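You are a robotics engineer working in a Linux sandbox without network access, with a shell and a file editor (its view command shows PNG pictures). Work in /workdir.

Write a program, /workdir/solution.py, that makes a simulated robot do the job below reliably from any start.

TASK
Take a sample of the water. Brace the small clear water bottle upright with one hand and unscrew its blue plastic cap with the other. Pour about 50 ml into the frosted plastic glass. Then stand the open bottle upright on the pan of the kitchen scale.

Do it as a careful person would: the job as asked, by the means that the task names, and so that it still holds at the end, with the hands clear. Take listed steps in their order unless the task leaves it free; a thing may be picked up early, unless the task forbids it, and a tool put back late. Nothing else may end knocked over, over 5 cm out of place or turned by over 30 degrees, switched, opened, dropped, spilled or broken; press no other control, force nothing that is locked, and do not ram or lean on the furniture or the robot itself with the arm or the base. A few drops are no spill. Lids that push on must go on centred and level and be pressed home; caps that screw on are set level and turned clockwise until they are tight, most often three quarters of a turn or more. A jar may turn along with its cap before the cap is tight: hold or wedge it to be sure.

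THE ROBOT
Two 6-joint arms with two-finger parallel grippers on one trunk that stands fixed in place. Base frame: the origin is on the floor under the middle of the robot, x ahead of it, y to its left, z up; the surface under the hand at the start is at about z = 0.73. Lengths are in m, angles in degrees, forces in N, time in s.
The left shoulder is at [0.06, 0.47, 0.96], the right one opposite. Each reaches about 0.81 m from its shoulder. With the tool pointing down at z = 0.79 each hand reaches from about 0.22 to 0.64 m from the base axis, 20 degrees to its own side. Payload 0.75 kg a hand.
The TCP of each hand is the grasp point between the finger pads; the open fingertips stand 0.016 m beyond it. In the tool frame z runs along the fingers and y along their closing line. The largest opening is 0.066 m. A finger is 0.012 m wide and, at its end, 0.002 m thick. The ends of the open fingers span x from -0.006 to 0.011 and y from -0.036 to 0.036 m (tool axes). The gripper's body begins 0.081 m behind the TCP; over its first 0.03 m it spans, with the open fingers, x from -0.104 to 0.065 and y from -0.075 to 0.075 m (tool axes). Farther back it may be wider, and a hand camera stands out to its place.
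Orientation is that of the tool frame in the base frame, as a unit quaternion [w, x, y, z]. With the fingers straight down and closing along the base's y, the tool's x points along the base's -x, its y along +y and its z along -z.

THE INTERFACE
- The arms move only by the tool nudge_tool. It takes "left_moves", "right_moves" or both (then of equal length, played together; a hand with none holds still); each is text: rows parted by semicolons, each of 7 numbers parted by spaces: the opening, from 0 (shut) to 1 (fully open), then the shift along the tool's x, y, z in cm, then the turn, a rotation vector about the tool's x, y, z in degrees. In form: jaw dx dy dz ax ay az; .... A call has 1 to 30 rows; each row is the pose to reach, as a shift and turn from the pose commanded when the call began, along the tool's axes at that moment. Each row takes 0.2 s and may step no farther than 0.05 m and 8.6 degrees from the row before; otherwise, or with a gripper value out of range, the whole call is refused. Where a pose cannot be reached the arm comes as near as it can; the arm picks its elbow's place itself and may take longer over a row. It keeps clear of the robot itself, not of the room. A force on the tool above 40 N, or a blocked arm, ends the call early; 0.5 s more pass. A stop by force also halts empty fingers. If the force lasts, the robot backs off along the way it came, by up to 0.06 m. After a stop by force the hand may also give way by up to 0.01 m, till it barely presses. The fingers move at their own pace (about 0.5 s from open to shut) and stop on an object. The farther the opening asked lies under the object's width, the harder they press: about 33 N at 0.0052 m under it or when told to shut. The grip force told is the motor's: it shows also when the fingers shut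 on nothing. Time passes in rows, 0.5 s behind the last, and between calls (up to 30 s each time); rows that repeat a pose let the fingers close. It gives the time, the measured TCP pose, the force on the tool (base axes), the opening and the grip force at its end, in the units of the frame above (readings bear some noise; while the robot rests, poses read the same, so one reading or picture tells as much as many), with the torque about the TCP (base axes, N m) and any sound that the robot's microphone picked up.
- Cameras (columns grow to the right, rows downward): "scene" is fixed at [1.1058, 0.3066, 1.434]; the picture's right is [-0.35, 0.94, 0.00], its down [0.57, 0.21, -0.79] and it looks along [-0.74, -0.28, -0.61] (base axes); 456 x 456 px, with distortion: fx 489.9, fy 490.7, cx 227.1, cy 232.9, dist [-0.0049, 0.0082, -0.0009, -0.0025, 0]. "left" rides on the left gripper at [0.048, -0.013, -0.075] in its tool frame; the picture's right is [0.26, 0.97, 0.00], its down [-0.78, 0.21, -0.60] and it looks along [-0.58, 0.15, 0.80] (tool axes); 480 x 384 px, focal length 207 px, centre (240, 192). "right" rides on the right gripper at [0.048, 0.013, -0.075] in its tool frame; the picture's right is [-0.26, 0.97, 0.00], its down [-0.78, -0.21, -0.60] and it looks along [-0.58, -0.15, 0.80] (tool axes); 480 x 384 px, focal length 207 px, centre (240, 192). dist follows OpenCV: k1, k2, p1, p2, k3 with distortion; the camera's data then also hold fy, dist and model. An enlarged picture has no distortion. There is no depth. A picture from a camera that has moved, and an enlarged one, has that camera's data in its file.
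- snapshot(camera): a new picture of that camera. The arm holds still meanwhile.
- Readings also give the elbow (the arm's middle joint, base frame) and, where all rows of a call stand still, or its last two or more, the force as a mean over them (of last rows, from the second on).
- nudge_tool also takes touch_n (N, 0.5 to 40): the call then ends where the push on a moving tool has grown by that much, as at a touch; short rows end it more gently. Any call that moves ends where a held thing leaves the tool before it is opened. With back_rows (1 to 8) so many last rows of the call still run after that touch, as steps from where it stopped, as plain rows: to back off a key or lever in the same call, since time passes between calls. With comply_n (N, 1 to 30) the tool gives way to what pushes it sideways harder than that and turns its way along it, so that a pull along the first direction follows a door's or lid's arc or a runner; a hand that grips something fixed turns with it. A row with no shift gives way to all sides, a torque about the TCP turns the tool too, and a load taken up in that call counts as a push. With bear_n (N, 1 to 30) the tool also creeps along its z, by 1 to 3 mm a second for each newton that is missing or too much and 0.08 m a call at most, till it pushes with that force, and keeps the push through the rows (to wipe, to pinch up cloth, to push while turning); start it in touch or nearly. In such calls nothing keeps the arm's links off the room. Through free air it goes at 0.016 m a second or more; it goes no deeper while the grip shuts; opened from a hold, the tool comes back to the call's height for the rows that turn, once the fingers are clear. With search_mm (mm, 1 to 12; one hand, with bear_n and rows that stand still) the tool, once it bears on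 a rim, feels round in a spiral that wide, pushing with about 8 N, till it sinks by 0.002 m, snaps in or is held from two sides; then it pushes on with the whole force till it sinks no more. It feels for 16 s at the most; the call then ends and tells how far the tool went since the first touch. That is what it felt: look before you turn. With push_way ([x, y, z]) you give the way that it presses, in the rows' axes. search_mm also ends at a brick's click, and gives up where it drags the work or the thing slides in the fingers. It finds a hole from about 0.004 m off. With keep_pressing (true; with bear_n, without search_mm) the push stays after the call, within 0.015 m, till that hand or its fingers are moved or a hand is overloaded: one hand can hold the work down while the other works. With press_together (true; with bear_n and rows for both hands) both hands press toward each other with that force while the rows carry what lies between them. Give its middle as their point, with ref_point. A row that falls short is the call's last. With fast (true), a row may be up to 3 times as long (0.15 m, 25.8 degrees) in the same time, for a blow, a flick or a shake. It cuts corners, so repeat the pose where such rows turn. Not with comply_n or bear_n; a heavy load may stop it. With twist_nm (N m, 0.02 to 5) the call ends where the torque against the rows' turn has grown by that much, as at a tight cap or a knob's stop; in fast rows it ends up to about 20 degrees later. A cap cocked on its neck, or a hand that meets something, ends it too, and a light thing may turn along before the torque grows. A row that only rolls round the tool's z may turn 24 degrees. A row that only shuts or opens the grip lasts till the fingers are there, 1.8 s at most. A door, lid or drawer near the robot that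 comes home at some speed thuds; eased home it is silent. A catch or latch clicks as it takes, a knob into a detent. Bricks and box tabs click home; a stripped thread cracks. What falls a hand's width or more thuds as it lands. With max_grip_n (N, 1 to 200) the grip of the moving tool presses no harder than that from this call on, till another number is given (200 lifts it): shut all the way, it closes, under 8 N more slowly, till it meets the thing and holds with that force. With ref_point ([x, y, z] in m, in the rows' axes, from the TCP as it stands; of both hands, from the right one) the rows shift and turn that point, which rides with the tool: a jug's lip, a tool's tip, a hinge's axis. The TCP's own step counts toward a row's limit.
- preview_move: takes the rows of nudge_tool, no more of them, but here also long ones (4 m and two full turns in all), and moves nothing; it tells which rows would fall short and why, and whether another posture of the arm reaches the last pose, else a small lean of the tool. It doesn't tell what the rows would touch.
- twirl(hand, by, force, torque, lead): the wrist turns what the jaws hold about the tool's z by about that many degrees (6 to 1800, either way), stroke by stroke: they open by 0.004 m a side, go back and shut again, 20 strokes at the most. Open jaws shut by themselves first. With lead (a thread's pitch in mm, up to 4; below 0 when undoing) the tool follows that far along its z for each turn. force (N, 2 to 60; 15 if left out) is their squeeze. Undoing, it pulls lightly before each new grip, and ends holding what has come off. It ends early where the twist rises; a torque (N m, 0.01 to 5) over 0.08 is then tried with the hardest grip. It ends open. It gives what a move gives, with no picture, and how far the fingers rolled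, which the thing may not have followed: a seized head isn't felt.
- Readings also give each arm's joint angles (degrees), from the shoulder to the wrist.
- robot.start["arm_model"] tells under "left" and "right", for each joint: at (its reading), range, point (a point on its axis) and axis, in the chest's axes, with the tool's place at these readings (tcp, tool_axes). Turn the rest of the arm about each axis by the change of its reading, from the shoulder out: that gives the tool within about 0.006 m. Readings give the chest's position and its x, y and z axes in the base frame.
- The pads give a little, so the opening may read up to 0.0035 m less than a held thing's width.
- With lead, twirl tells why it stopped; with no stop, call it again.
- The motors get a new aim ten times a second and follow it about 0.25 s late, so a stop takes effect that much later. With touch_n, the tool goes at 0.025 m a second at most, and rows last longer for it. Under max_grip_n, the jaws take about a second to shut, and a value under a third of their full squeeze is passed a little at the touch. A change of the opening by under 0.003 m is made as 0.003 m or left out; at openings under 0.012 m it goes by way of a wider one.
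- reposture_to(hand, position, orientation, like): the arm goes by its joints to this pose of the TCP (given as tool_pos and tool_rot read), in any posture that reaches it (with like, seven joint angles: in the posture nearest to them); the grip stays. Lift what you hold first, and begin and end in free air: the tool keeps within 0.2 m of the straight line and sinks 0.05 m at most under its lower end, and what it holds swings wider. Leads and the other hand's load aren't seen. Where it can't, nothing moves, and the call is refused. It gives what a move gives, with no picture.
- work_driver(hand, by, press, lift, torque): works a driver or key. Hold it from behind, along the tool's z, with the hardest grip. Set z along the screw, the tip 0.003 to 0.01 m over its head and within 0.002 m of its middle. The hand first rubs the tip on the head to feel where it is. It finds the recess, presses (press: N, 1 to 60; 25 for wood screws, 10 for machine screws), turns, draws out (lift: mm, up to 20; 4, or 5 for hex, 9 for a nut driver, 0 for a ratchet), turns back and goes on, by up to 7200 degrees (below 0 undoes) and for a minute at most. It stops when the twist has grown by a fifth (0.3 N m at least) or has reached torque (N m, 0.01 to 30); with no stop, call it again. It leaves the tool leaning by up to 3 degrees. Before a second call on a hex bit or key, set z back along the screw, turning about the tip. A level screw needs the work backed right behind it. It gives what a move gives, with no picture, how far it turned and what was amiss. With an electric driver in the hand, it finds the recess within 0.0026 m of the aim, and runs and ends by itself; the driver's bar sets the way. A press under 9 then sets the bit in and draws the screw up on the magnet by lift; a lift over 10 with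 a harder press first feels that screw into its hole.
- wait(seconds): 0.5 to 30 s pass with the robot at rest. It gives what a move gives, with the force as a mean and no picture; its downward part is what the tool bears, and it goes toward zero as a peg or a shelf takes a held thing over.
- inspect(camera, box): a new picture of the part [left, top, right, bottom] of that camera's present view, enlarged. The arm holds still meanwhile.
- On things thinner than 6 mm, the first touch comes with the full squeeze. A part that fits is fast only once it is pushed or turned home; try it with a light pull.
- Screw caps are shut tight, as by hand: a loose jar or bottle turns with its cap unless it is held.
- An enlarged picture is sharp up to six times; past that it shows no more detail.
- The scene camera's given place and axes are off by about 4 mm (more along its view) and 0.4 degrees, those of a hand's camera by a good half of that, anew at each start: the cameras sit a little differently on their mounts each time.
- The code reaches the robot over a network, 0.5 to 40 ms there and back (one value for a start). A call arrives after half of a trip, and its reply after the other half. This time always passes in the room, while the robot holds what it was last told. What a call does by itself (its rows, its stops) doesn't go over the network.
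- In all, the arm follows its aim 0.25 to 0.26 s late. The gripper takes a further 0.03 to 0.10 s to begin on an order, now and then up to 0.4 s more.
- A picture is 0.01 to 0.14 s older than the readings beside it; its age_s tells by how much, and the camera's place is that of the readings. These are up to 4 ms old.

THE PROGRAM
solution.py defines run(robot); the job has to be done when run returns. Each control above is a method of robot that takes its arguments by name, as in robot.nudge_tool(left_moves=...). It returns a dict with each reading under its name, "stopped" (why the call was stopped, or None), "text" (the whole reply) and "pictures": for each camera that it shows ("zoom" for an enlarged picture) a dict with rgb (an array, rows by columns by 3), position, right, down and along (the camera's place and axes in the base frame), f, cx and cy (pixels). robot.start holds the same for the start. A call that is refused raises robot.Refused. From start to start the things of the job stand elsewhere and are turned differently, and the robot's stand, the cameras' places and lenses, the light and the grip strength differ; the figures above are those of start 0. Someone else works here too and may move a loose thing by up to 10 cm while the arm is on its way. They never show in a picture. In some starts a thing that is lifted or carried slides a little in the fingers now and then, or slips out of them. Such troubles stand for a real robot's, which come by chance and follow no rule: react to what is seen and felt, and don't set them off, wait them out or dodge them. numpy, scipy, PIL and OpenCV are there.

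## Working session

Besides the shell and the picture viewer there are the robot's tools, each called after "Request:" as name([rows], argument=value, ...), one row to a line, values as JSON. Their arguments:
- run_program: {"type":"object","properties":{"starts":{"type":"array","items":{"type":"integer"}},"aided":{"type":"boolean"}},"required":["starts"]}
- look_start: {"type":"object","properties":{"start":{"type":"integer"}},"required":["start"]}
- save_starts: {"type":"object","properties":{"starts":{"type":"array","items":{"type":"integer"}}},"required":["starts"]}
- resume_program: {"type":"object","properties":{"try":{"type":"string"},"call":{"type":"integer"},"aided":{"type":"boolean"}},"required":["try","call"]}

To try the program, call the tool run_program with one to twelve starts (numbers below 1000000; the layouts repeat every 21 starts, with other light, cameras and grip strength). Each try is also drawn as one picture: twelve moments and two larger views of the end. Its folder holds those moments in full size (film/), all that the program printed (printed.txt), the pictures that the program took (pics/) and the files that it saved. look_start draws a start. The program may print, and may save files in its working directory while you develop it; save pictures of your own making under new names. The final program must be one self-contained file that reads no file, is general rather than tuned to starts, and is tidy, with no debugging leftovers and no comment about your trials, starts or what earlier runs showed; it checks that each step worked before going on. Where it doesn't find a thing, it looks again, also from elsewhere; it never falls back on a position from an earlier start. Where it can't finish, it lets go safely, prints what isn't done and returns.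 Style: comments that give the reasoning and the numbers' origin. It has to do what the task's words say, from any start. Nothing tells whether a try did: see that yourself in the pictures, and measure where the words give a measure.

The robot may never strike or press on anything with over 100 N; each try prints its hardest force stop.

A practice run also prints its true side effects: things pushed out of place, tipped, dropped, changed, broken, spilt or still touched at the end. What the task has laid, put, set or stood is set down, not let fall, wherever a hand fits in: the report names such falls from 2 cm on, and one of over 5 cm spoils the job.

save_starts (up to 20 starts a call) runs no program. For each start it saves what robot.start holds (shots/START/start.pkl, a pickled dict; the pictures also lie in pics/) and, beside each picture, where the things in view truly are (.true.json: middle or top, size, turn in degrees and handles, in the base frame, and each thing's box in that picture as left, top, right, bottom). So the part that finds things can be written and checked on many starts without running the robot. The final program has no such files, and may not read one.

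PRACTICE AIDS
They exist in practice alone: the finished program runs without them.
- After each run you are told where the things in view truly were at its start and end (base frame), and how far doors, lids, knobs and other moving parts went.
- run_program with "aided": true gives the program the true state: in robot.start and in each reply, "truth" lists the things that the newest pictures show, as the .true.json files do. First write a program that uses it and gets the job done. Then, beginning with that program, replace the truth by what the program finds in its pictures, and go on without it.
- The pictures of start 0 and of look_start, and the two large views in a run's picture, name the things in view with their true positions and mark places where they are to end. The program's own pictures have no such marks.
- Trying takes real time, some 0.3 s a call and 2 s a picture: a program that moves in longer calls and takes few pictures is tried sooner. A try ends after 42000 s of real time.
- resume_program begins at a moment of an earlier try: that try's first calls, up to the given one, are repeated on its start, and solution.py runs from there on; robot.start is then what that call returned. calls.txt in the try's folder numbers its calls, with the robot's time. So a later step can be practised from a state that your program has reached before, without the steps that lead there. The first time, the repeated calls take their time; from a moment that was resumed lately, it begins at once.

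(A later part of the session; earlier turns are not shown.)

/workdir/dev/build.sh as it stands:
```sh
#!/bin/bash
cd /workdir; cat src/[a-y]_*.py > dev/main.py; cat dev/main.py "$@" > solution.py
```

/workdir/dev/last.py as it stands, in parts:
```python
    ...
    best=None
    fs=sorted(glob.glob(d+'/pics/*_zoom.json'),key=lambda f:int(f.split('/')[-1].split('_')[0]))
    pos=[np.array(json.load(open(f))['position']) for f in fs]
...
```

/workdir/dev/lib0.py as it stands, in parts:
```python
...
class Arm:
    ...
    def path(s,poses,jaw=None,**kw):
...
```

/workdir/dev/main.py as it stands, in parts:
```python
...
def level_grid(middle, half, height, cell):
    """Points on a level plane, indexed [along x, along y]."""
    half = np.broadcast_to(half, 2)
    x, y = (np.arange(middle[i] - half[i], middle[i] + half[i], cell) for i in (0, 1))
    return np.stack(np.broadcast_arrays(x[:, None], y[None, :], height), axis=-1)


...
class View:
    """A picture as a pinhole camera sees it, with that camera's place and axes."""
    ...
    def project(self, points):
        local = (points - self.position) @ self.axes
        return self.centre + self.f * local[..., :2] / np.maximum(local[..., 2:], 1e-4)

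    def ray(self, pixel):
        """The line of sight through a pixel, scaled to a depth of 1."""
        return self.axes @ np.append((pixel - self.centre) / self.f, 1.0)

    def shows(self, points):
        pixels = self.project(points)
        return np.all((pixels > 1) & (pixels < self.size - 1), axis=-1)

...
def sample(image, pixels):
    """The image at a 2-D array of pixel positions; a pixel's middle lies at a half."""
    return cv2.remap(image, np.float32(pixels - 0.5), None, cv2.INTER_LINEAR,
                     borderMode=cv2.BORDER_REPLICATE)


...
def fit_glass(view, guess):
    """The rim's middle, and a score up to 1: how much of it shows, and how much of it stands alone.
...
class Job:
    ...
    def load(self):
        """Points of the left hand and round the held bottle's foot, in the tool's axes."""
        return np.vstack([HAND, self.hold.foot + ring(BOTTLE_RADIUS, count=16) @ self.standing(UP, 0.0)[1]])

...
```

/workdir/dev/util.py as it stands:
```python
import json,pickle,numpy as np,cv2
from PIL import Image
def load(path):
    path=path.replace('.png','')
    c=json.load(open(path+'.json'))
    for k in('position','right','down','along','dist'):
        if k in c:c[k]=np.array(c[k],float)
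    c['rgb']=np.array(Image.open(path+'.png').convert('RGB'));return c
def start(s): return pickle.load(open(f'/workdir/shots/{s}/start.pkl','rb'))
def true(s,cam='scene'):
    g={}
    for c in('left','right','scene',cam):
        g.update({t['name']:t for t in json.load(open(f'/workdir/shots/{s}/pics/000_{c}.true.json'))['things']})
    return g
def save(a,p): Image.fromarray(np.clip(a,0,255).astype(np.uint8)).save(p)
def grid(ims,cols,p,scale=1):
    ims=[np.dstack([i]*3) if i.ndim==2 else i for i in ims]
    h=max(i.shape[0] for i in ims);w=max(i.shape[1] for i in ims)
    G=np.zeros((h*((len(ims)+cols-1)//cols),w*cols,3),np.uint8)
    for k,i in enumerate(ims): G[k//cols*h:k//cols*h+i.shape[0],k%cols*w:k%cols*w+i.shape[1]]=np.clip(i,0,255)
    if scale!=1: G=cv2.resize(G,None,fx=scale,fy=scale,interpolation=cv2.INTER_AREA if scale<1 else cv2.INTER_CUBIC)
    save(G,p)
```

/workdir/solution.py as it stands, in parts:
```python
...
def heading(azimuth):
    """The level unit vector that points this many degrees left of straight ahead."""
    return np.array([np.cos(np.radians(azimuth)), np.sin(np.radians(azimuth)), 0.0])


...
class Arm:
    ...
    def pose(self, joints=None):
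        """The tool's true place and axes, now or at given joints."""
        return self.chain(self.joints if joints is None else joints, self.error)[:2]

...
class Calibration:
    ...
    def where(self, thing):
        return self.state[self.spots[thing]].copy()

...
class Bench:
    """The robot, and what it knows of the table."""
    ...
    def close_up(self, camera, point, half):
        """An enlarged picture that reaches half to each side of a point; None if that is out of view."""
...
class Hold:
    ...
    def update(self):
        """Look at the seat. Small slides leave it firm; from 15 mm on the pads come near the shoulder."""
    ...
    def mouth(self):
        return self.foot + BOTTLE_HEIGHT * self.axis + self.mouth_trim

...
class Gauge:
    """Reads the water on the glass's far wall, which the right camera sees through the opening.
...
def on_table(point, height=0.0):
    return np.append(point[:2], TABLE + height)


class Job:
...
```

```bash
cd /workdir && cat src/c_arm.py; sed -n 1,90p src/b_see.py
```

```text
# ---------------------------------------------------------------------------------- the arms

JOINTS = [0, 1, 3, 4, 5, 6]  # the third of the seven joints told is a dummy
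WRIST_PITCH = 4

# Friction holds a joint till its command is this far ahead (half the width of its dead band).
# These are the low ends of what the readings show, since too much would overshoot.
DEAD_BAND = np.radians([0.1, 0.9, 0.35, 0.15, 0.2, 0.15])
SAG = np.radians([0.0, -1.2, 0.0, 0.0, 0.0, 0.0])  # the middle of that band under the arm's weight
SAG_RANGE = np.radians([[-1.5, -4.6, -2.5, -1.5, -1.5, -1.5], [1.5, 0.0, 1.0, 1.5, 1.5, 1.5]])  # from empty to loaded
STILL = np.radians(0.12)  # a joint that is to move less than this keeps its side of the band


class Interrupted(Unfinished):
    """A step was cut short and may be begun again."""


class Overloaded(Interrupted):
    """A move was stopped by the force reading."""


class Unreachable(Interrupted):
    """A move cannot be made from here."""


class Arm:
    """One arm, commanded in true poses: the readings' errors and the joints' lag are made up for."""

    def __init__(self, bench, side):
        self.bench, self.side = bench, side
        start = bench.robot.start
        model, chest = start["arm_model"][side], np.array(start["chest position"])
        self.zero, self.limits = np.radians(model["at"])[JOINTS], np.radians(model["range"])[JOINTS]
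        self.pivots, self.spins = np.array(model["point"])[JOINTS] + chest, unit(np.array(model["axis"])[JOINTS])
        self.tcp = np.array(model["tcp"]) + chest
        self.tool = Rotation.from_matrix(np.transpose(model["tool_axes"])).as_matrix()
        self.shoulder = self.pivots[1]
        self.error = np.zeros(len(ARM_SPREAD))  # kept up to date by Calibration
        self.read(start)
        self.aim, self.sag, self.way = self.joints, SAG.copy(), np.zeros(6)
        self.commanded, self.opening = None, 1.0
        view, (place, axes) = View(start["pictures"][side]), self.chain(self.joints)[:2]
        self.eye, self.eye_axes = (view.position - place) @ axes, axes.T @ view.axes

    def read(self, reply):
        """Take in the readings. The joints are told to 0.1 degree only; the pose refines them."""
        w, x, y, z = reply[self.side + "_tool_rot"]
        self.joints = self.inverse(np.array(reply[self.side + "_tool_pos"]),
                                   Rotation.from_quat([x, y, z, w]).as_matrix(),
                                   np.radians(reply[self.side + "_joint angles"])[JOINTS])[0]
        self.gap, self.force = reply[self.side + "_finger_gap"], reply[self.side + "_contact_force"]

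    def chain(self, joints, error=None):
        """The tool's place and axes, and each joint's axis and pivot: as read, or with an error."""
        turn, shift = np.eye(3), np.zeros(3)
        if error is not None:
            joints, turn = joints + error[:6], rotation([error[6], error[7], 0])
            shift = self.shoulder - turn @ self.shoulder + error[8:11]
        spins, pivots = np.empty((6, 3)), np.empty((6, 3))
        for i in range(6):
            spins[i], pivots[i] = turn @ self.spins[i], turn @ self.pivots[i] + shift
            turn = turn @ rotation(self.spins[i] * (joints[i] - self.zero[i]))
            shift = pivots[i] - turn @ self.pivots[i]
        return turn @ self.tcp + shift, turn @ self.tool, spins, pivots

    def inverse(self, place, axes, joints, error=None):
        """Joints for a pose by damped least squares, and what is left over (a radian as 0.2 m)."""
        for _ in range(40):
            at, turned, spins, pivots = self.chain(joints, error)
            miss = np.append(place - at, 0.2 * cv2.Rodrigues(axes @ turned.T)[0])
            if np.linalg.norm(miss) < 3e-5:
                break
            jacobian = np.vstack([np.cross(spins, at - pivots).T, 0.2 * spins.T])
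            step = jacobian.T @ np.linalg.solve(jacobian @ jacobian.T + 2e-5 * np.eye(6), miss)
            joints = np.clip(joints + step * min(1.0, 0.4 / np.abs(step).max()), *self.limits.T)
        return joints, np.linalg.norm(miss)

    def pose(self, joints=None):
        """The tool's true place and axes, now or at given joints."""
        return self.chain(self.joints if joints is None else joints, self.error)[:2]

    def bearing(self, point):
        return azimuth_of(point - self.shoulder)

    def posture(self, point, wrist_pitch, roll=0.0):
        """Rough joints for reaching toward a point, to start a search from."""
        return np.radians([self.bearing(point) * np.sign(self.spins[0, 2]), 25, 95, 0, wrist_pitch,
                           roll * np.sign(self.spins[5] @ self.tool[:, 2])])

    def from_above(self, place, pitch=90.0, roll=0.0, spare=0.0):
        """Joints that point the tool down and outward at a place, the wrist rolled left; or None."""
        path = self.solve([(place, tool_axes(self.bearing(place), pitch))], self.posture(place, 60), spare)
        if path is None:
            return None
        _, axes, spins, _ = self.chain(path[0])
        return np.append(path[0][:5], np.radians(roll) * -np.sign(spins[5] @ axes[:, 2]))

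    def solve(self, poses, seed=None, spare=0.0):
        """Joints for a row of true poses, or None unless all can be followed in one posture.

        The robot drops rows where the wrist or the elbow is nearly straight, so both keep 12
        degrees from that; spare adds to the margins when a plan has to allow for corrections.
        """
        joints, path = self.aim if seed is None else seed, []
        bent = np.sign(joints[WRIST_PITCH])
        for place, axes in poses:
            joints, miss = self.inverse(place, axes, joints, self.error)
            room = np.degrees(np.minimum(joints - self.limits[:, 0], self.limits[:, 1] - joints))
            if (miss > 5e-4 or room.min() < 3 + spare / 2 or room[2] < 12 + spare
                    or np.degrees(joints[WRIST_PITCH]) * bent < 12 + spare):
                return None
            path.append(joints)
        return path

    def play(self, path, free=True):
        """Go through these joint angles, and take a move through free air up again if force stops it.

        At a long stretch the joints' friction alone can read as the 40 N that stop a move.
        """
        for _ in range(2 if free else 0):
            try:
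                self.steer(path, free)
                return
            except Overloaded:
                path = path[np.argmin(np.abs(path - self.joints).max(axis=1)):]
        self.steer(path, free)

    def steer(self, path, free):
        """Go through these joint angles, one to a row, with the command ahead by each joint's lag.

        Only a move in free air tells of that lag; what one in touch misses by is left alone.
        """
        if self.commanded is None:
            self.swing(self.joints)
        began, steady, steps, pose = self.joints, self.joints if free else self.aim, [], self.commanded
        for joints in path:
            moving = np.abs(joints - steady) > STILL
            self.way = np.where(moving, np.sign(joints - steady), self.way)
            steady = np.where(moving, joints, steady)
            # Crossing the dead band lengthens a row, which may step 0.05 m and 8.6 degrees at most.
            steps += between(pose, self.chain(joints + self.sag + self.way * DEAD_BAND)[:2], 0.048, 8.3)
            pose = steps[-1]
        self.aim = path[-1]
        for first in range(0, len(steps), 30):
            self.send(steps[first:first + 30])
        # What a joint has missed by shows its sag, if it has moved or is yet to start moving.
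        miss = self.aim - self.joints
        telling = (miss * self.way > 0) | ((self.joints - began) * self.way > STILL)
        self.sag = np.clip(self.sag + 0.8 * miss * telling * free, *SAG_RANGE)

    def send(self, poses, **options):
        origin, frame = self.commanded
        rows = [[self.opening, *(100 * (place - origin) @ frame), *np.degrees(rotation_vector(frame.T @ axes))]
                for place, axes in poses]
        text = "; ".join(" ".join(f"{value:.3f}" for value in row) for row in rows)
        reply = self.bench.call("nudge_tool", **{self.side + "_moves": text}, **options)
        self.commanded = poses[-1]
        # Under load and at full reach the tool trails by up to 7 cm; more means that rows were dropped.
        astray = np.linalg.norm(self.chain(self.joints)[0] - poses[-1][0]) > 0.1
        self.check(reply["stopped"] or ("it fell short" if astray else None))

    def check(self, stopped):
        if stopped:
            self.commanded, self.aim = None, self.joints
            raise (Overloaded if "force" in stopped else Interrupted)(f"the {self.side} arm stopped: {stopped}")

    def swing(self, joints):
        """Go by the joints, through a straight wrist if need be; this also resets the command."""
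        place, axes = self.chain(joints + self.sag)[:2]
        x, y, z, w = Rotation.from_matrix(axes).as_quat().tolist()
        reply = self.bench.call("reposture_to", hand=self.side, position=place.tolist(), orientation=[w, x, y, z],
                                like=np.insert(np.degrees(joints), 2, 0.0).tolist())
        self.check(reply["stopped"])
        self.commanded, self.aim, self.way = (place, axes), joints, np.zeros(6)

    def follow(self, poses, hold=1, free=True):
        path = self.solve(poses)
        if path is None:
            raise Unreachable(f"the {self.side} arm cannot reach {np.round(poses[-1][0], 2)}")
        self.play(path + path[-1:] * hold, free)

    def move(self, place, axes=None, step=0.025, turn=6.0, free=True):
        """Go straight to a true pose, by at most step and turn in each row of 0.2 s."""
        start = self.pose(self.aim)
        self.follow(between(start, (place, start[1] if axes is None else axes), step, turn), free=free)

    def shift(self, offset, step=0.025, free=True):
        self.move(self.pose(self.aim)[0] + offset, step=step, free=free)

    def glide(self, joints):
        """Go by the joints without changing posture, which takes the tool round the shoulder."""
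        count = int(np.degrees(np.abs(joints - self.aim) * [2.2, 2.2, 1.6, 1, 1, 1]).max() / 7) + 1
        self.play(list(np.linspace(self.aim, joints, count + 1)[1:]) + [joints])

    def off_aim(self):
        return self.pose()[0] - self.pose(self.aim)[0]

    def settle(self, within=0.0012):
        """Repeat the aim till the joints have come to it."""
        for _ in range(6):
            if np.linalg.norm(self.off_aim()) < within and np.abs(self.joints - self.aim).max() < 0.012:
                return
            self.play([self.aim] * 2)

    def sink(self):
        """Press on while friction holds the tool well above its aim; going down, that reads as 12 N at most."""
        for _ in range(4):
            if self.off_aim()[2] > 0.012 and self.force[2] < 12:
                self.play([self.aim] * 2)

    def fingers(self, opening, rows, **options):
        """Move the fingers with the arm's command left as it is."""
        if self.commanded is None:
            self.swing(self.joints)
        self.opening = opening
        self.send([self.commanded] * rows, **options)

    def grip(self, force):
        self.fingers(0.0, 8, max_grip_n=force)  # that takes 1 s under a force limit, and may begin 0.5 s late

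    def release(self):
        self.fingers(1.0, 5)


def between(start, end, step, turn):
    """Poses along the straight way from one pose to another, the last one included."""
    shift, spin = end[0] - start[0], rotation_vector(end[1] @ start[1].T)
    count = int(max(np.linalg.norm(shift) / step, np.degrees(np.linalg.norm(spin)) / turn)) + 1
    return [(start[0] + shift * k / count, rotation(spin * k / count) @ start[1]) for k in range(1, count + 1)]


# ---------------------------------------------------------------------------------- seeing

DARK = np.log(50)  # in log green: the robot is darker than this, the table is lighter even in shade


class View:
    """A picture as a pinhole camera sees it, with that camera's place and axes."""

    def __init__(self, picture, camera=None):
        self.camera, self.joints, self.age = camera, None, picture.get("age_s", 0.0)
        self.rgb, self.f = np.asarray(picture["rgb"]), picture["f"]
        self.centre = np.array([picture["cx"], picture["cy"]])
        if picture.get("dist") is not None:
            cx, cy = self.centre
            lens = np.array([[self.f, 0, cx], [0, picture["fy"], cy], [0, 0, 1]])
            ideal = np.array([[self.f, 0, cx], [0, self.f, cy], [0, 0, 1]])
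            self.rgb = cv2.undistort(self.rgb, lens, np.array(picture["dist"]), None, ideal)
        self.size = np.array(self.rgb.shape[1::-1])
        # As the robot reports them; Calibration.correct puts the true ones beside them.
        self.read_position = self.position = np.array(picture["position"], float)
        self.read_axes = self.axes = np.column_stack([picture[k] for k in ("right", "down", "along")])

    def depth(self, points):
        return (points - self.position) @ self.axes[:, 2]

    def project(self, points):
        local = (points - self.position) @ self.axes
        return self.centre + self.f * local[..., :2] / np.maximum(local[..., 2:], 1e-4)

    def ray(self, pixel):
        """The line of sight through a pixel, scaled to a depth of 1."""
        return self.axes @ np.append((pixel - self.centre) / self.f, 1.0)

    def shows(self, points):
        pixels = self.project(points)
        return np.all((pixels > 1) & (pixels < self.size - 1), axis=-1)

    def logs(self, blur=0.7):
        """Log colour, in which shade and exposure only add a constant."""
        return np.log(cv2.GaussianBlur(self.rgb.astype(np.float32), (0, 0), blur) + 6)


def sample(image, pixels):
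    """The image at a 2-D array of pixel positions; a pixel's middle lies at a half."""
    return cv2.remap(image, np.float32(pixels - 0.5), None, cv2.INTER_LINEAR,
                     borderMode=cv2.BORDER_REPLICATE)


def peaks(score, count, apart):
    """Indices of the highest separate maxima of a map."""
    highest = cv2.dilate(score, np.ones((apart, apart), np.uint8))
    found = np.argwhere((score >= highest) & (score > 0))
    return found[np.argsort(-score[tuple(found.T)])[:count]]


def cylinder_outline(sight, radius, height):
    """The outline of an upright cylinder that is seen along sight, as offsets from its middle.

    The underside is left out, because the bottle hides it.
    """
    spread = np.degrees(np.arccos(min(1.0, radius / max(np.hypot(*sight[:2]), 1e-6))))  # of the visible wall
    back = 360 - spread if -sight[2] > height / 2 else -spread  # round the far rim if the top shows
    near, top = np.linspace(-spread, spread, 40), np.linspace(spread, back, 80)
    angles = np.radians(azimuth_of(-sight) + np.append(near, top))
    return np.column_stack([radius * np.cos(angles), radius * np.sin(angles),
                            np.repeat([-height / 2, height / 2], [len(near), len(top)])])


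def fit_outline(view, image, outline, point, response, floor):
    """Shift a known closed outline in space till it lies on the picture's edges.

    response turns colour profiles across the outline into edge strengths. The outline's apparent
    size gives its distance. Returns its place and the share of it that was found.
    """
    closed = np.vstack([outline, outline[:1]])
    run = np.append(0, np.cumsum(np.linalg.norm(np.diff(view.project(point + closed), axis=0), axis=1)))
    outline = np.column_stack([np.interp(np.linspace(0, run[-1], 48, endpoint=False), run, c) for c in closed.T])
    for reach in (0.35, 0.2, 0.12):  # in half widths of the outline, as the fit closes in
        pixels = view.project(point + outline)
        radius = np.ptp(pixels, axis=0).max() / 2
        if not 3 < radius < view.size.max():
            return point, 0.0
        normals = unit(np.roll(pixels, 1, axis=0) - np.roll(pixels, -1, axis=0)) @ [[0, 1], [-1, 0]]
        normals *= np.sign(np.sum(normals * (pixels - pixels.mean(axis=0))))  # outward
        step = max(0.35, radius / 80)
        count = int(max(reach * radius, 2.0) / step)
        width = int(round(max(0.07 * radius, 1.4) / step))  # of a blurred edge, in steps
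        offsets = np.arange(-count - width, count + width + 1) * step
        profiles = sample(image, pixels[:, None] + normals[:, None] * offsets[:, None])
        strength = response(profiles[:, :-2 * width], profiles[:, width:-width], profiles[:, 2 * width:])
```

```bash
cd /workdir && cat > dev/wet.py <<'EOF'
"""Top-down view of the table round the glass from each try's last gauge picture (1 px = 0.4 mm)."""
import sys,glob,json,cv2,numpy as np; sys.path.insert(0,'dev')
from util import grid,load
import main as M
ims=[]
for d in sys.argv[1:]:
    fs=sorted(glob.glob(d+'/pics/*_zoom.json'),key=lambda f:int(f.split('/')[-1].split('_')[0]))
    pos=[np.array(json.load(open(f))['position']) for f in fs]
    g=pos[int(np.argmax([sum(np.linalg.norm(p-q)<0.01 for q in pos) for p in pos]))]
    f=[f for f,p in zip(fs,pos) if np.linalg.norm(p-g)<0.01][-1]
    v=M.View(load(f[:-5]))
    r=v.ray(v.size/2); mid=v.position+r*0.345/np.linalg.norm(r)
    rim,s=M.fit_glass(v,mid+M.UP*0.02); rim,s=M.fit_glass(v,rim)
    foot=rim-M.UP*M.GLASS_HEIGHT
    G=M.level_grid(foot,0.096,foot[2],0.0004)[::-1,::-1]
    im=M.sample(v.rgb,v.project(G)).astype(float); m=v.shows(G)
    lo,hi=np.percentile(im[m],(3,99)); im=np.uint8(np.clip((im-lo)*255/(hi-lo),0,255)*m[...,None]).copy()
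    for rad in (0.0283,0.05,0.075): cv2.circle(im,(240,240),int(rad/0.0004),(255,0,0),1)
    cv2.putText(im,d[5:]+' %.2f'%s,(5,20),0,.6,(255,255,0),2); ims.append(im)
grid(ims,4,'/tmp/s.png',1.0)
EOF
python dev/wet.py runs/054_start301 runs/054_start304 runs/054_start305 runs/054_start306 runs/054_start310 runs/055_start315 runs/055_start318 runs/055_start320
```

```text
(no output)
```

View /tmp/s.png

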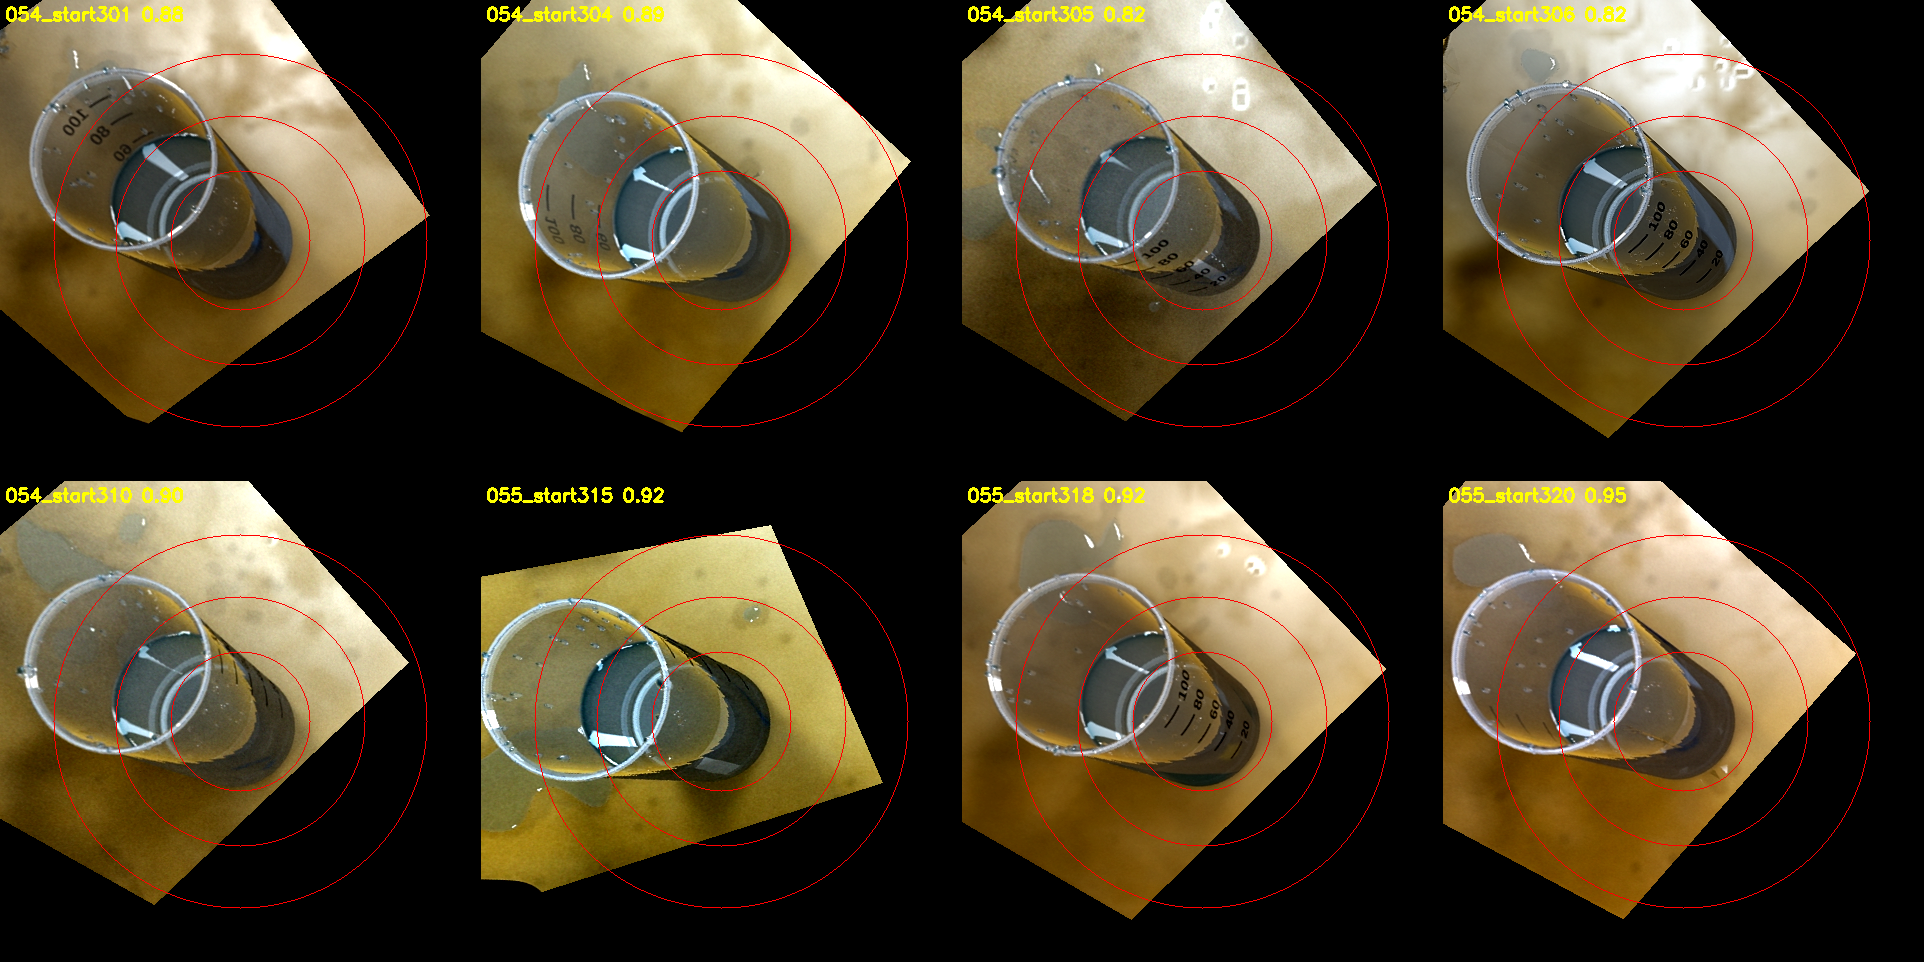

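```bash
cd /workdir && cat > dev/side.py <<'EOF'

# ======================= development only =======================
DEV={'n':0}
def shot(bench,camera,point,half,name):
    v=bench.close_up(camera,point,half)
    if v is not None: cv2.imwrite(name+'.png',v.rgb[...,::-1])
_rd=Gauge.read
def rd(self):
    r=_rd(self); j=DEV['job']; p,R=j.left.pose(); tilt=np.degrees(np.arccos((R@j.hold.axis)[2])); m=p+R@j.hold.mouth()
    DEV['n']+=1
    print('%02d t=%.2f tilt %.1f V %.1f flow %.1f mouth'%(DEV['n'],self.bench.now,tilt,*r),np.round(1000*(m-self.bench.where('glass'))),file=DEV['log'],flush=True)
    if r[1]>0.5 and r[0]<30:
        shot(self.bench,'scene',(m+self.rim)/2-0.025*heading(DEV['plan'].toward),0.075,'side%02d'%DEV['n'])
    return r
Gauge.read=rd
_pp=Job.plan_pour
def pp(self):
    r=_pp(self); DEV.update(job=self,plan=r[0],log=open('log.txt','a')); print(r[0],file=DEV['log']); return r
Job.plan_pour=pp
_park=Bench.park
def park(self,arm):
    if DEV.get('n') and arm is self.right and not DEV.get('wet'):
        DEV['wet']=True; shot(self,'right',on_table(self.where('glass'))-0.05*heading(DEV['plan'].toward),0.1,'wet')
    return _park(self,arm)
Bench.park=park
EOF
bash dev/build.sh dev/side.py && python -m py_compile solution.py && echo ok
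```

```text
ok
```

Request:
run_program(starts=[310,305])

```text
start 310: the program ran to its end; ended at 231 s after 286 calls; force stops 0; side effects: none; picture: runs/056_start310/film.png
truly, at the start (base frame, m): still water bottle middle [0.356, -0.112, 0.826], turned -3.0 degrees; frosted plastic glass middle [0.365, 0.202, 0.763], turned -58.0 degrees; kitchen scale pan top [0.61, 0.118, 0.748], turned 0.0 degrees; bottle cap middle [0.356, -0.112, 0.918], turned -3.0 degrees; plastic spoon middle [0.267, -0.446, 0.785], turned -149.0 degrees; large plastic mug middle [0.251, -0.439, 0.773], turned 120.0 degrees; kitchen scale middle [0.61, 0.1, 0.739], turned 0.0 degrees; wooden cube middle [0.555, 0.345, 0.75], turned -78.0 degrees
truly, at the end (base frame, m): still water bottle middle [0.61, 0.119, 0.844], turned 37.0 degrees; frosted plastic glass middle [0.365, 0.202, 0.763], turned -58.0 degrees; kitchen scale pan top [0.61, 0.118, 0.748], turned 0.0 degrees; steel nail middle [0.308, -0.663, 0.835], turned -97.0 degrees; steel nail middle [0.303, -0.707, 0.835], turned -97.0 degrees; steel nail middle [0.295, -0.753, 0.835], turned -97.0 degrees; large plastic mug middle [0.251, -0.439, 0.773], turned 120.0 degrees; kitchen scale middle [0.61, 0.1, 0.739], turned 0.0 degrees; wooden cube middle [0.555, 0.345, 0.75], turned -78.0 degrees; steel nail middle [0.291, -0.8, 0.835], turned -97.0 degrees; wooden cube middle [0.68, 0.262, 0.75], turned -82.0 degrees; polystyrene foam block middle [0.3, -0.752, 0.776], turned -97.0 degrees; tape lock slider middle [0.469, -0.697, 0.747], slid to 0.0 (shut 0.0, open 0.007); wooden cube middle [0.585, 0.405, 0.75], turned -63.0 degrees; tape measure middle [0.501, -0.678, 0.747], turned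 -143.0 degrees; kitchen scale tare button middle [0.665, 0.014, 0.749], slid to -0.0 (shut 0.0, open 0.002)
truly, parts that move: tape lock slider slides from 0 (shut) to 7 (open) mm: 0 at the start, 0 to 0 on the way, 0 at the end; kitchen scale tare button slides from 0 (shut) to 2 (open) mm: -0 at the start, -0 to -0 on the way, -0 at the end; measuring tape hook slides from 0 (shut) to 45 (open) mm: -0 at the start, -0 to -0 on the way, -0 at the end
poured 51 ml
done

start 305: the program ran to its end; ended at 217 s after 276 calls; force stops 0; side effects: none; picture: runs/056_start305/film.png
truly, at the start (base frame, m): still water bottle middle [0.342, -0.067, 0.826], turned 147.0 degrees; frosted plastic glass middle [0.441, 0.177, 0.763], turned -149.0 degrees; kitchen scale pan top [0.61, 0.068, 0.748], turned 0.0 degrees; bottle cap middle [0.342, -0.067, 0.918], turned 147.0 degrees; wooden cube middle [0.555, 0.295, 0.75], turned -78.0 degrees; kitchen scale middle [0.61, 0.05, 0.739], turned 0.0 degrees; wooden cube middle [0.485, 0.41, 0.75], turned -49.0 degrees
truly, at the end (base frame, m): still water bottle middle [0.61, 0.064, 0.844], turned -137.0 degrees; frosted plastic glass middle [0.441, 0.177, 0.763], turned -149.0 degrees; kitchen scale pan top [0.61, 0.068, 0.748], turned 0.0 degrees; plastic spoon middle [0.267, -0.496, 0.785], turned -149.0 degrees; large plastic mug middle [0.251, -0.489, 0.773], turned 120.0 degrees; kitchen scale middle [0.61, 0.05, 0.739], turned 0.0 degrees; bottle cap middle [0.342, -0.269, 0.738], turned -72.0 degrees; kitchen scale tare button middle [0.665, -0.036, 0.749], slid to -0.0 (shut 0.0, open 0.002); wooden cube middle [0.555, 0.295, 0.75], turned -78.0 degrees; wooden cube middle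 [0.68, 0.212, 0.75], turned -82.0 degrees; wooden cube middle [0.585, 0.355, 0.75], turned -63.0 degrees; wooden cube middle [0.485, 0.41, 0.75], turned -49.0 degrees; funnel middle [0.85, 0.1, 0.792], turned -70.0 degrees
truly, parts that move: kitchen scale tare button slides from 0 (shut) to 2 (open) mm: -0 at the start, -0 to -0 on the way, -0 at the end; measuring tape hook slides from 0 (shut) to 45 (open) mm: -0 at the start, -0 to -0 on the way, -0 at the end
poured 51 ml
done
```

```bash
cd /workdir && cp dev/final_candidate2.py solution.py && for n in 310 305; do d=runs/056_start$n; ls $d | tr '\n' ' '; echo; awk 'NR==1 || $8>0.4 || NR%4==0' $d/log.txt | head -50; done
cat > dev/sides.py <<'EOF'
import sys,glob,cv2,numpy as np; sys.path.insert(0,'dev')
from util import grid
ims=[]
for d in sys.argv[2:]:
    for f in sorted(glob.glob(d+'/side*.png'))[:int(sys.argv[1])]+glob.glob(d+'/wet.png'):
        im=cv2.resize(cv2.imread(f),(480,480))[...,::-1].astype(float); lo,hi=np.percentile(im,(3,99))
        im=np.uint8(np.clip((im-lo)*255/(hi-lo),0,255)).copy()
        cv2.putText(im,d[5:]+' '+f.split('/')[-1][:-4],(5,20),0,.6,(255,0,0),2); ims.append(im)
grid(ims,4,'/tmp/s.png',1.0)
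EOF
python dev/sides.py 7 runs/056_start310 runs/056_start305
```

```text
calls.txt film film.png log.txt pics printed.txt side25.png side26.png side27.png side28.png side29.png side31.png side32.png side33.png side34.png side35.png side36.png side37.png side38.png solution.py wet.png 
Plan(toward=np.float64(-130.8003951309455), azimuth=np.float64(-52.80039513094551), floor=0.033)
03 t=171.71 tilt 43.9 V 0.0 flow 0.0 mouth [ 15.  19. 126.]
07 t=175.83 tilt 51.6 V 0.0 flow 0.0 mouth [ 14.  14. 116.]
11 t=179.88 tilt 59.9 V 0.0 flow 0.0 mouth [ 9. 12. 90.]
15 t=183.99 tilt 68.0 V 0.0 flow 0.0 mouth [10. 10. 68.]
19 t=187.97 tilt 76.3 V 0.0 flow 0.0 mouth [ 7.  8. 50.]
23 t=191.98 tilt 80.1 V 0.0 flow 0.0 mouth [ 5.  8. 45.]
25 t=194.00 tilt 81.9 V 10.4 flow 7.0 mouth [ 5.  7. 41.]
26 t=194.21 tilt 81.9 V 3.4 flow 1.9 mouth [ 5.  7. 41.]
27 t=194.41 tilt 81.9 V 2.8 flow 1.9 mouth [ 5.  7. 41.]
28 t=194.61 tilt 81.9 V 4.0 flow 2.4 mouth [ 5.  7. 41.]
29 t=194.82 tilt 81.9 V 5.6 flow 3.8 mouth [ 5.  7. 41.]
31 t=196.45 tilt 84.0 V 17.6 flow 6.9 mouth [ 5.  6. 39.]
32 t=196.66 tilt 84.0 V 22.3 flow 8.5 mouth [ 5.  6. 39.]
33 t=196.86 tilt 84.0 V 22.3 flow 7.4 mouth [ 5.  6. 39.]
34 t=197.07 tilt 84.0 V 21.8 flow 6.1 mouth [ 5.  6. 39.]
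35 t=197.28 tilt 84.0 V 25.9 flow 12.4 mouth [ 5.  6. 39.]
36 t=197.48 tilt 84.0 V 27.4 flow 10.7 mouth [ 5.  6. 39.]
37 t=197.68 tilt 84.0 V 28.4 flow 9.5 mouth [ 5.  6. 39.]
38 t=197.88 tilt 84.0 V 29.4 flow 7.1 mouth [ 5.  6. 39.]
39 t=198.09 tilt 84.0 V 30.5 flow 6.6 mouth [ 5.  6. 39.]
40 t=198.24 tilt 84.0 V 31.2 flow 6.1 mouth [ 5.  6. 39.]
41 t=198.55 tilt 84.8 V 33.9 flow 7.0 mouth [ 6.  5. 38.]
42 t=198.70 tilt 84.8 V 35.3 flow 7.4 mouth [ 6.  5. 38.]
43 t=198.86 tilt 84.8 V 37.8 flow 8.8 mouth [ 6.  5. 38.]
44 t=199.01 tilt 84.8 V 39.3 flow 9.0 mouth [ 6.  5. 38.]
45 t=199.17 tilt 84.8 V 40.4 flow 8.5 mouth [ 6.  5. 38.]
46 t=199.32 tilt 84.8 V 40.2 flow 8.0 mouth [ 6.  5. 38.]
47 t=199.47 tilt 84.8 V 40.9 flow 7.2 mouth [ 6.  5. 38.]
48 t=199.63 tilt 84.8 V 41.6 flow 6.8 mouth [ 6.  5. 38.]
49 t=199.79 tilt 84.8 V 43.0 flow 7.3 mouth [ 6.  5. 38.]
50 t=199.93 tilt 84.8 V 44.7 flow 7.4 mouth [ 6.  5. 38.]
calls.txt film film.png log.txt pics printed.txt side26.png side27.png side28.png side29.png side30.png side31.png side32.png side33.png side34.png side35.png side36.png side37.png side38.png side39.png solution.py wet.png 
Plan(toward=np.float64(-103.40156319084656), azimuth=np.float64(-25.401563190846552), floor=0.033)
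03 t=158.92 tilt 44.1 V 0.0 flow 0.0 mouth [  5.  21. 122.]
07 t=162.85 tilt 51.8 V 0.0 flow 0.0 mouth [  4.  19. 107.]
11 t=166.75 tilt 60.2 V 0.0 flow 0.0 mouth [ 3. 15. 90.]
15 t=170.93 tilt 68.0 V 0.0 flow 0.0 mouth [ 4. 15. 70.]
19 t=174.93 tilt 75.8 V 0.0 flow 0.0 mouth [ 2. 11. 53.]
23 t=178.95 tilt 80.0 V 0.0 flow 0.0 mouth [ 2.  8. 49.]
26 t=181.87 tilt 83.0 V 9.6 flow 7.0 mouth [ 2. 10. 41.]
27 t=182.07 tilt 83.0 V 9.7 flow 4.7 mouth [ 2. 10. 41.]
28 t=182.28 tilt 83.0 V 11.3 flow 8.1 mouth [ 2. 10. 41.]
29 t=182.49 tilt 83.0 V 12.9 flow 8.2 mouth [ 2. 10. 41.]
30 t=182.70 tilt 83.0 V 13.3 flow 5.0 mouth [ 2. 10. 41.]
31 t=183.46 tilt 83.9 V 15.8 flow 4.0 mouth [ 2.  9. 40.]
32 t=183.66 tilt 83.9 V 16.7 flow 4.0 mouth [ 2.  9. 40.]
33 t=183.86 tilt 83.9 V 17.9 flow 5.0 mouth [ 2.  9. 40.]
34 t=184.06 tilt 83.9 V 19.5 flow 5.8 mouth [ 2.  9. 40.]
35 t=184.27 tilt 83.9 V 21.6 flow 6.5 mouth [ 2.  9. 40.]
36 t=184.48 tilt 83.9 V 24.9 flow 6.7 mouth [ 2.  9. 40.]
37 t=184.68 tilt 83.9 V 26.7 flow 7.2 mouth [ 2.  9. 40.]
38 t=185.26 tilt 85.3 V 27.8 flow 6.3 mouth [ 1.  7. 38.]
39 t=185.45 tilt 85.3 V 29.5 flow 6.6 mouth [ 1.  7. 38.]
40 t=185.66 tilt 85.3 V 33.3 flow 7.3 mouth [ 1.  7. 38.]
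41 t=185.81 tilt 85.3 V 34.5 flow 7.4 mouth [ 1.  7. 38.]
42 t=185.96 tilt 85.3 V 35.9 flow 7.5 mouth [ 1.  7. 38.]
43 t=186.11 tilt 85.3 V 37.4 flow 7.3 mouth [ 1.  7. 38.]
44 t=186.27 tilt 85.3 V 38.7 flow 7.5 mouth [ 1.  7. 38.]
45 t=186.43 tilt 85.3 V 40.0 flow 8.2 mouth [ 1.  7. 38.]
46 t=186.60 tilt 85.3 V 41.4 flow 8.5 mouth [ 1.  7. 38.]
47 t=186.74 tilt 85.3 V 43.0 flow 8.5 mouth [ 1.  7. 38.]
48 t=186.89 tilt 85.3 V 44.5 flow 9.4 mouth [ 1.  7. 38.]
```

View /tmp/s.png

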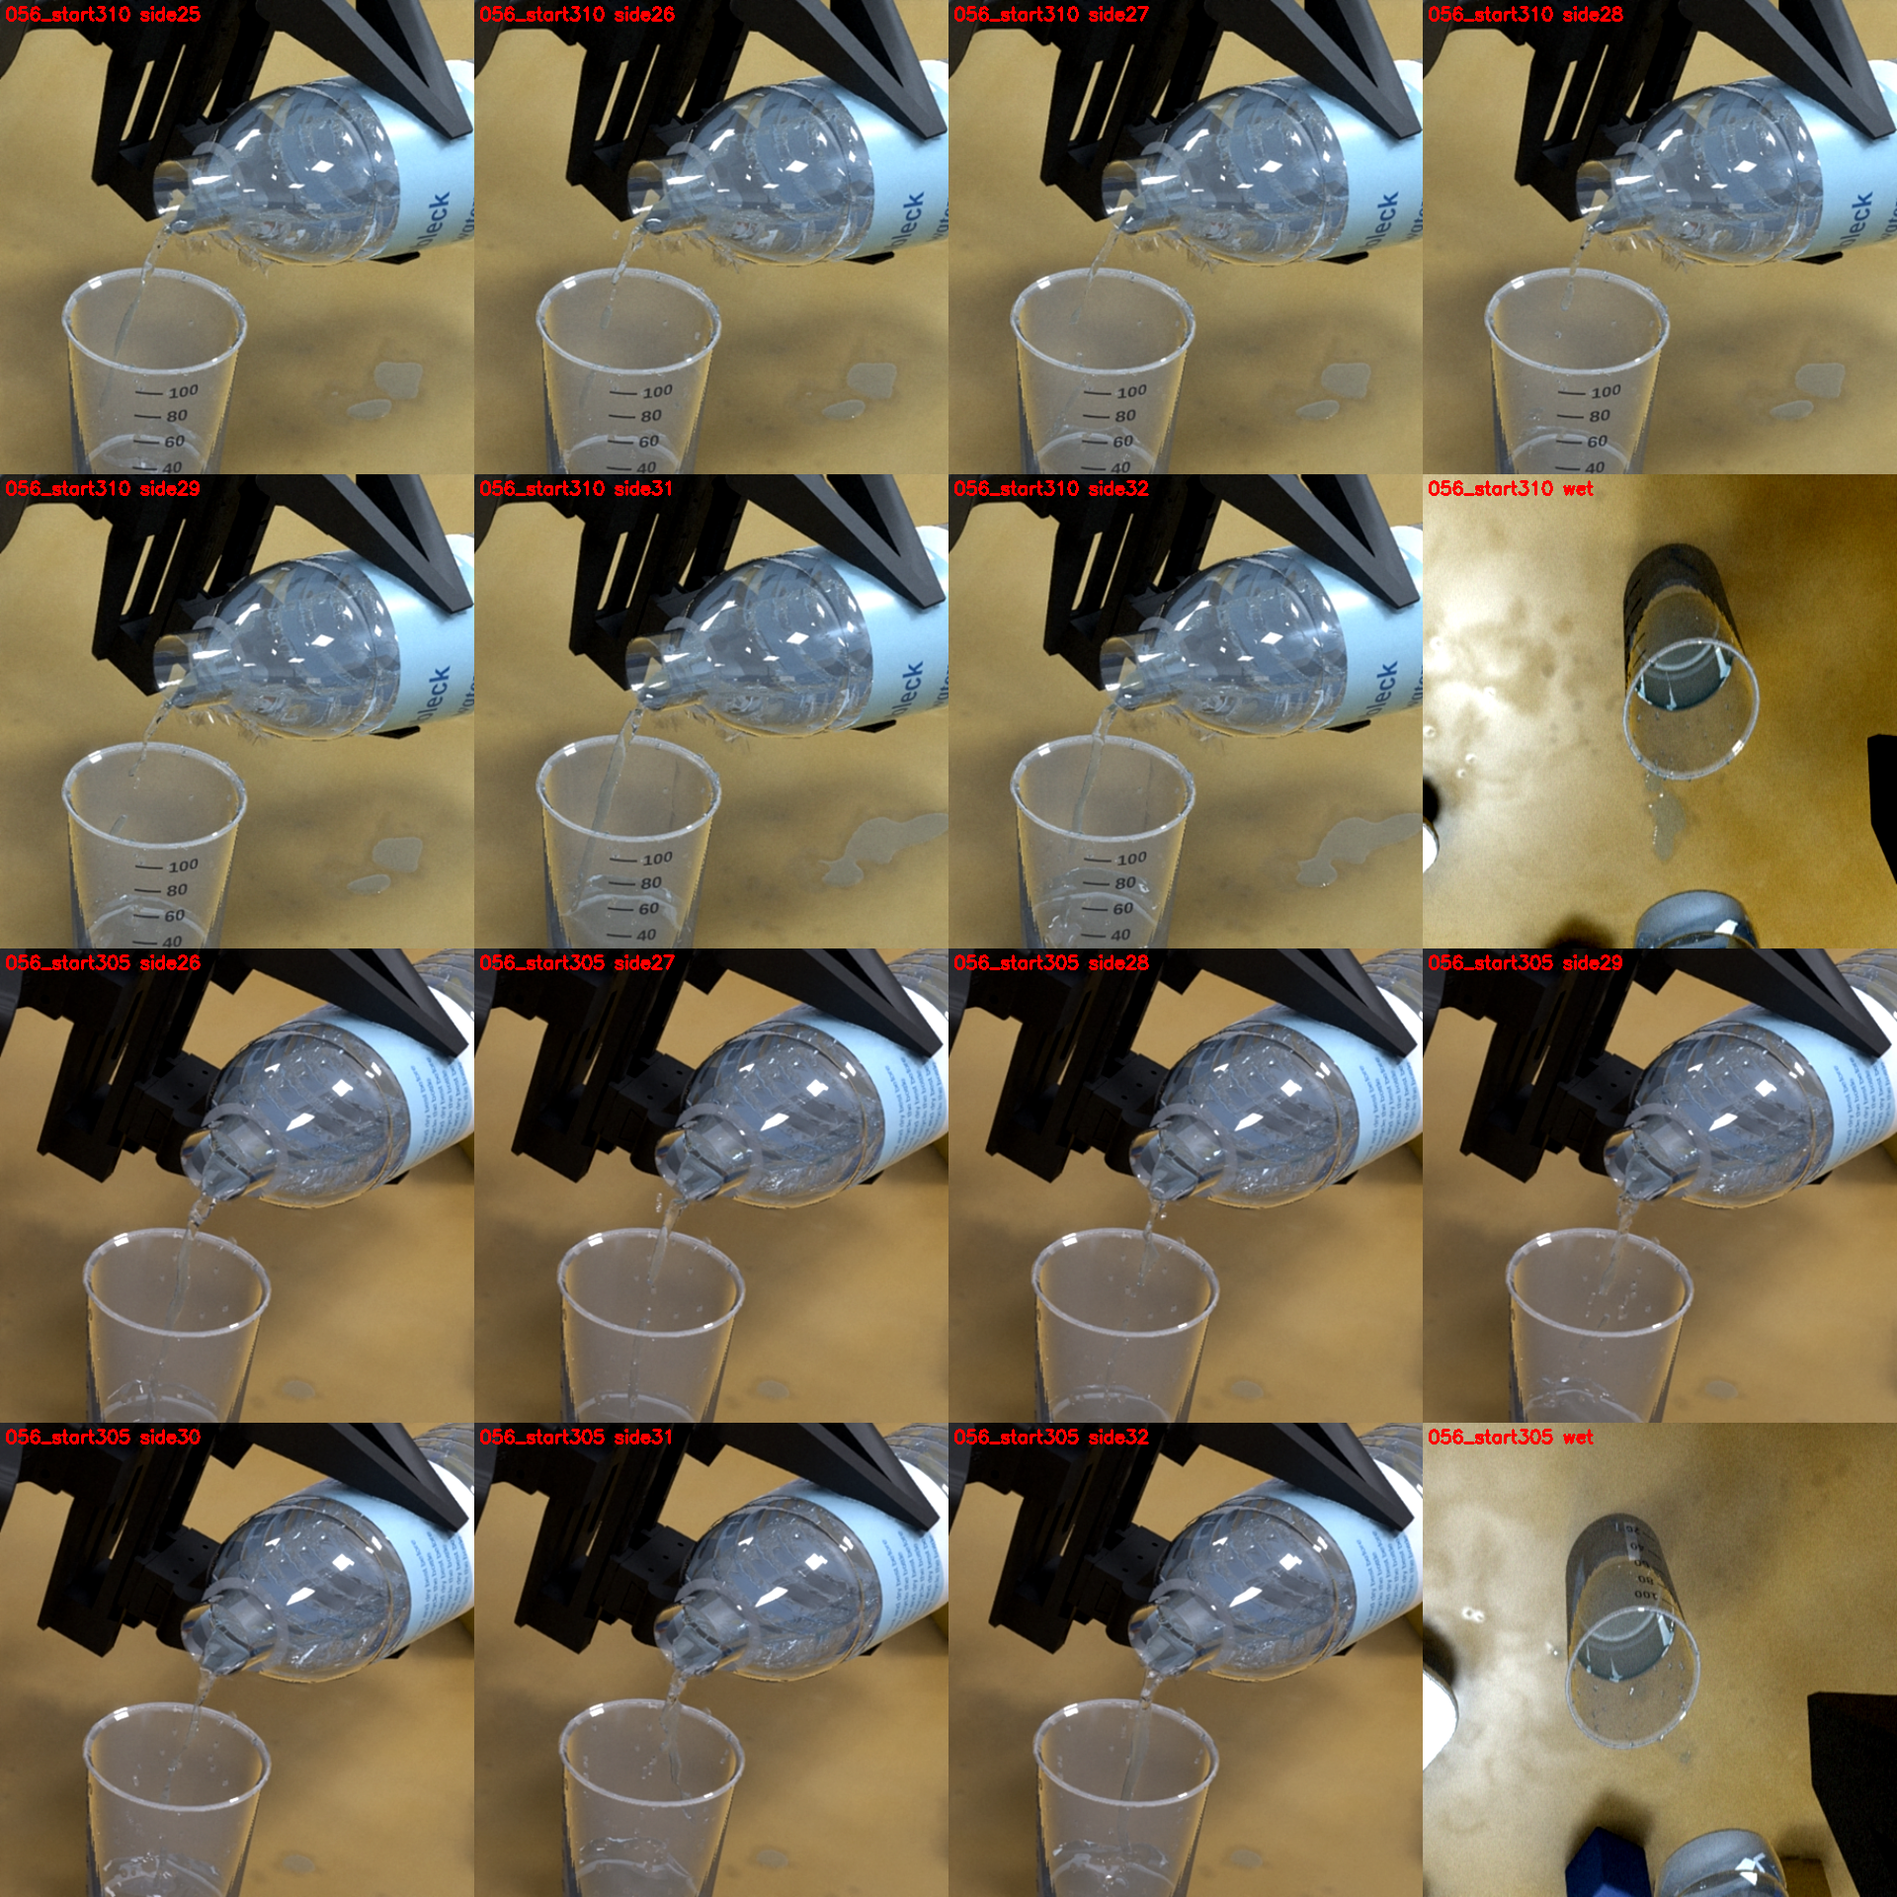

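```bash
cd /workdir && python - <<'EOF'
import sys,glob,cv2,numpy as np; sys.path.insert(0,'dev')
from util import grid
ims=[]
for d in ('054_start305','056_start305','054_start310','056_start310'):
    im=cv2.imread(sorted(glob.glob(f'runs/{d}/film/*.png'))[-1]); h,w=im.shape[:2]
    im=cv2.resize(im[h//2:,w//2-40:w//2-40+h//2+40],(560,480),interpolation=cv2.INTER_CUBIC)[...,::-1].copy()
    cv2.putText(im,d+' '+[l.strip() for l in open(f'runs/{d}/printed.txt') if 'poured' in l][0],(5,20),0,.7,(255,0,0),2); ims.append(im)
grid(ims,2,'/tmp/s.png')
EOF
```

```text
(no output)
```

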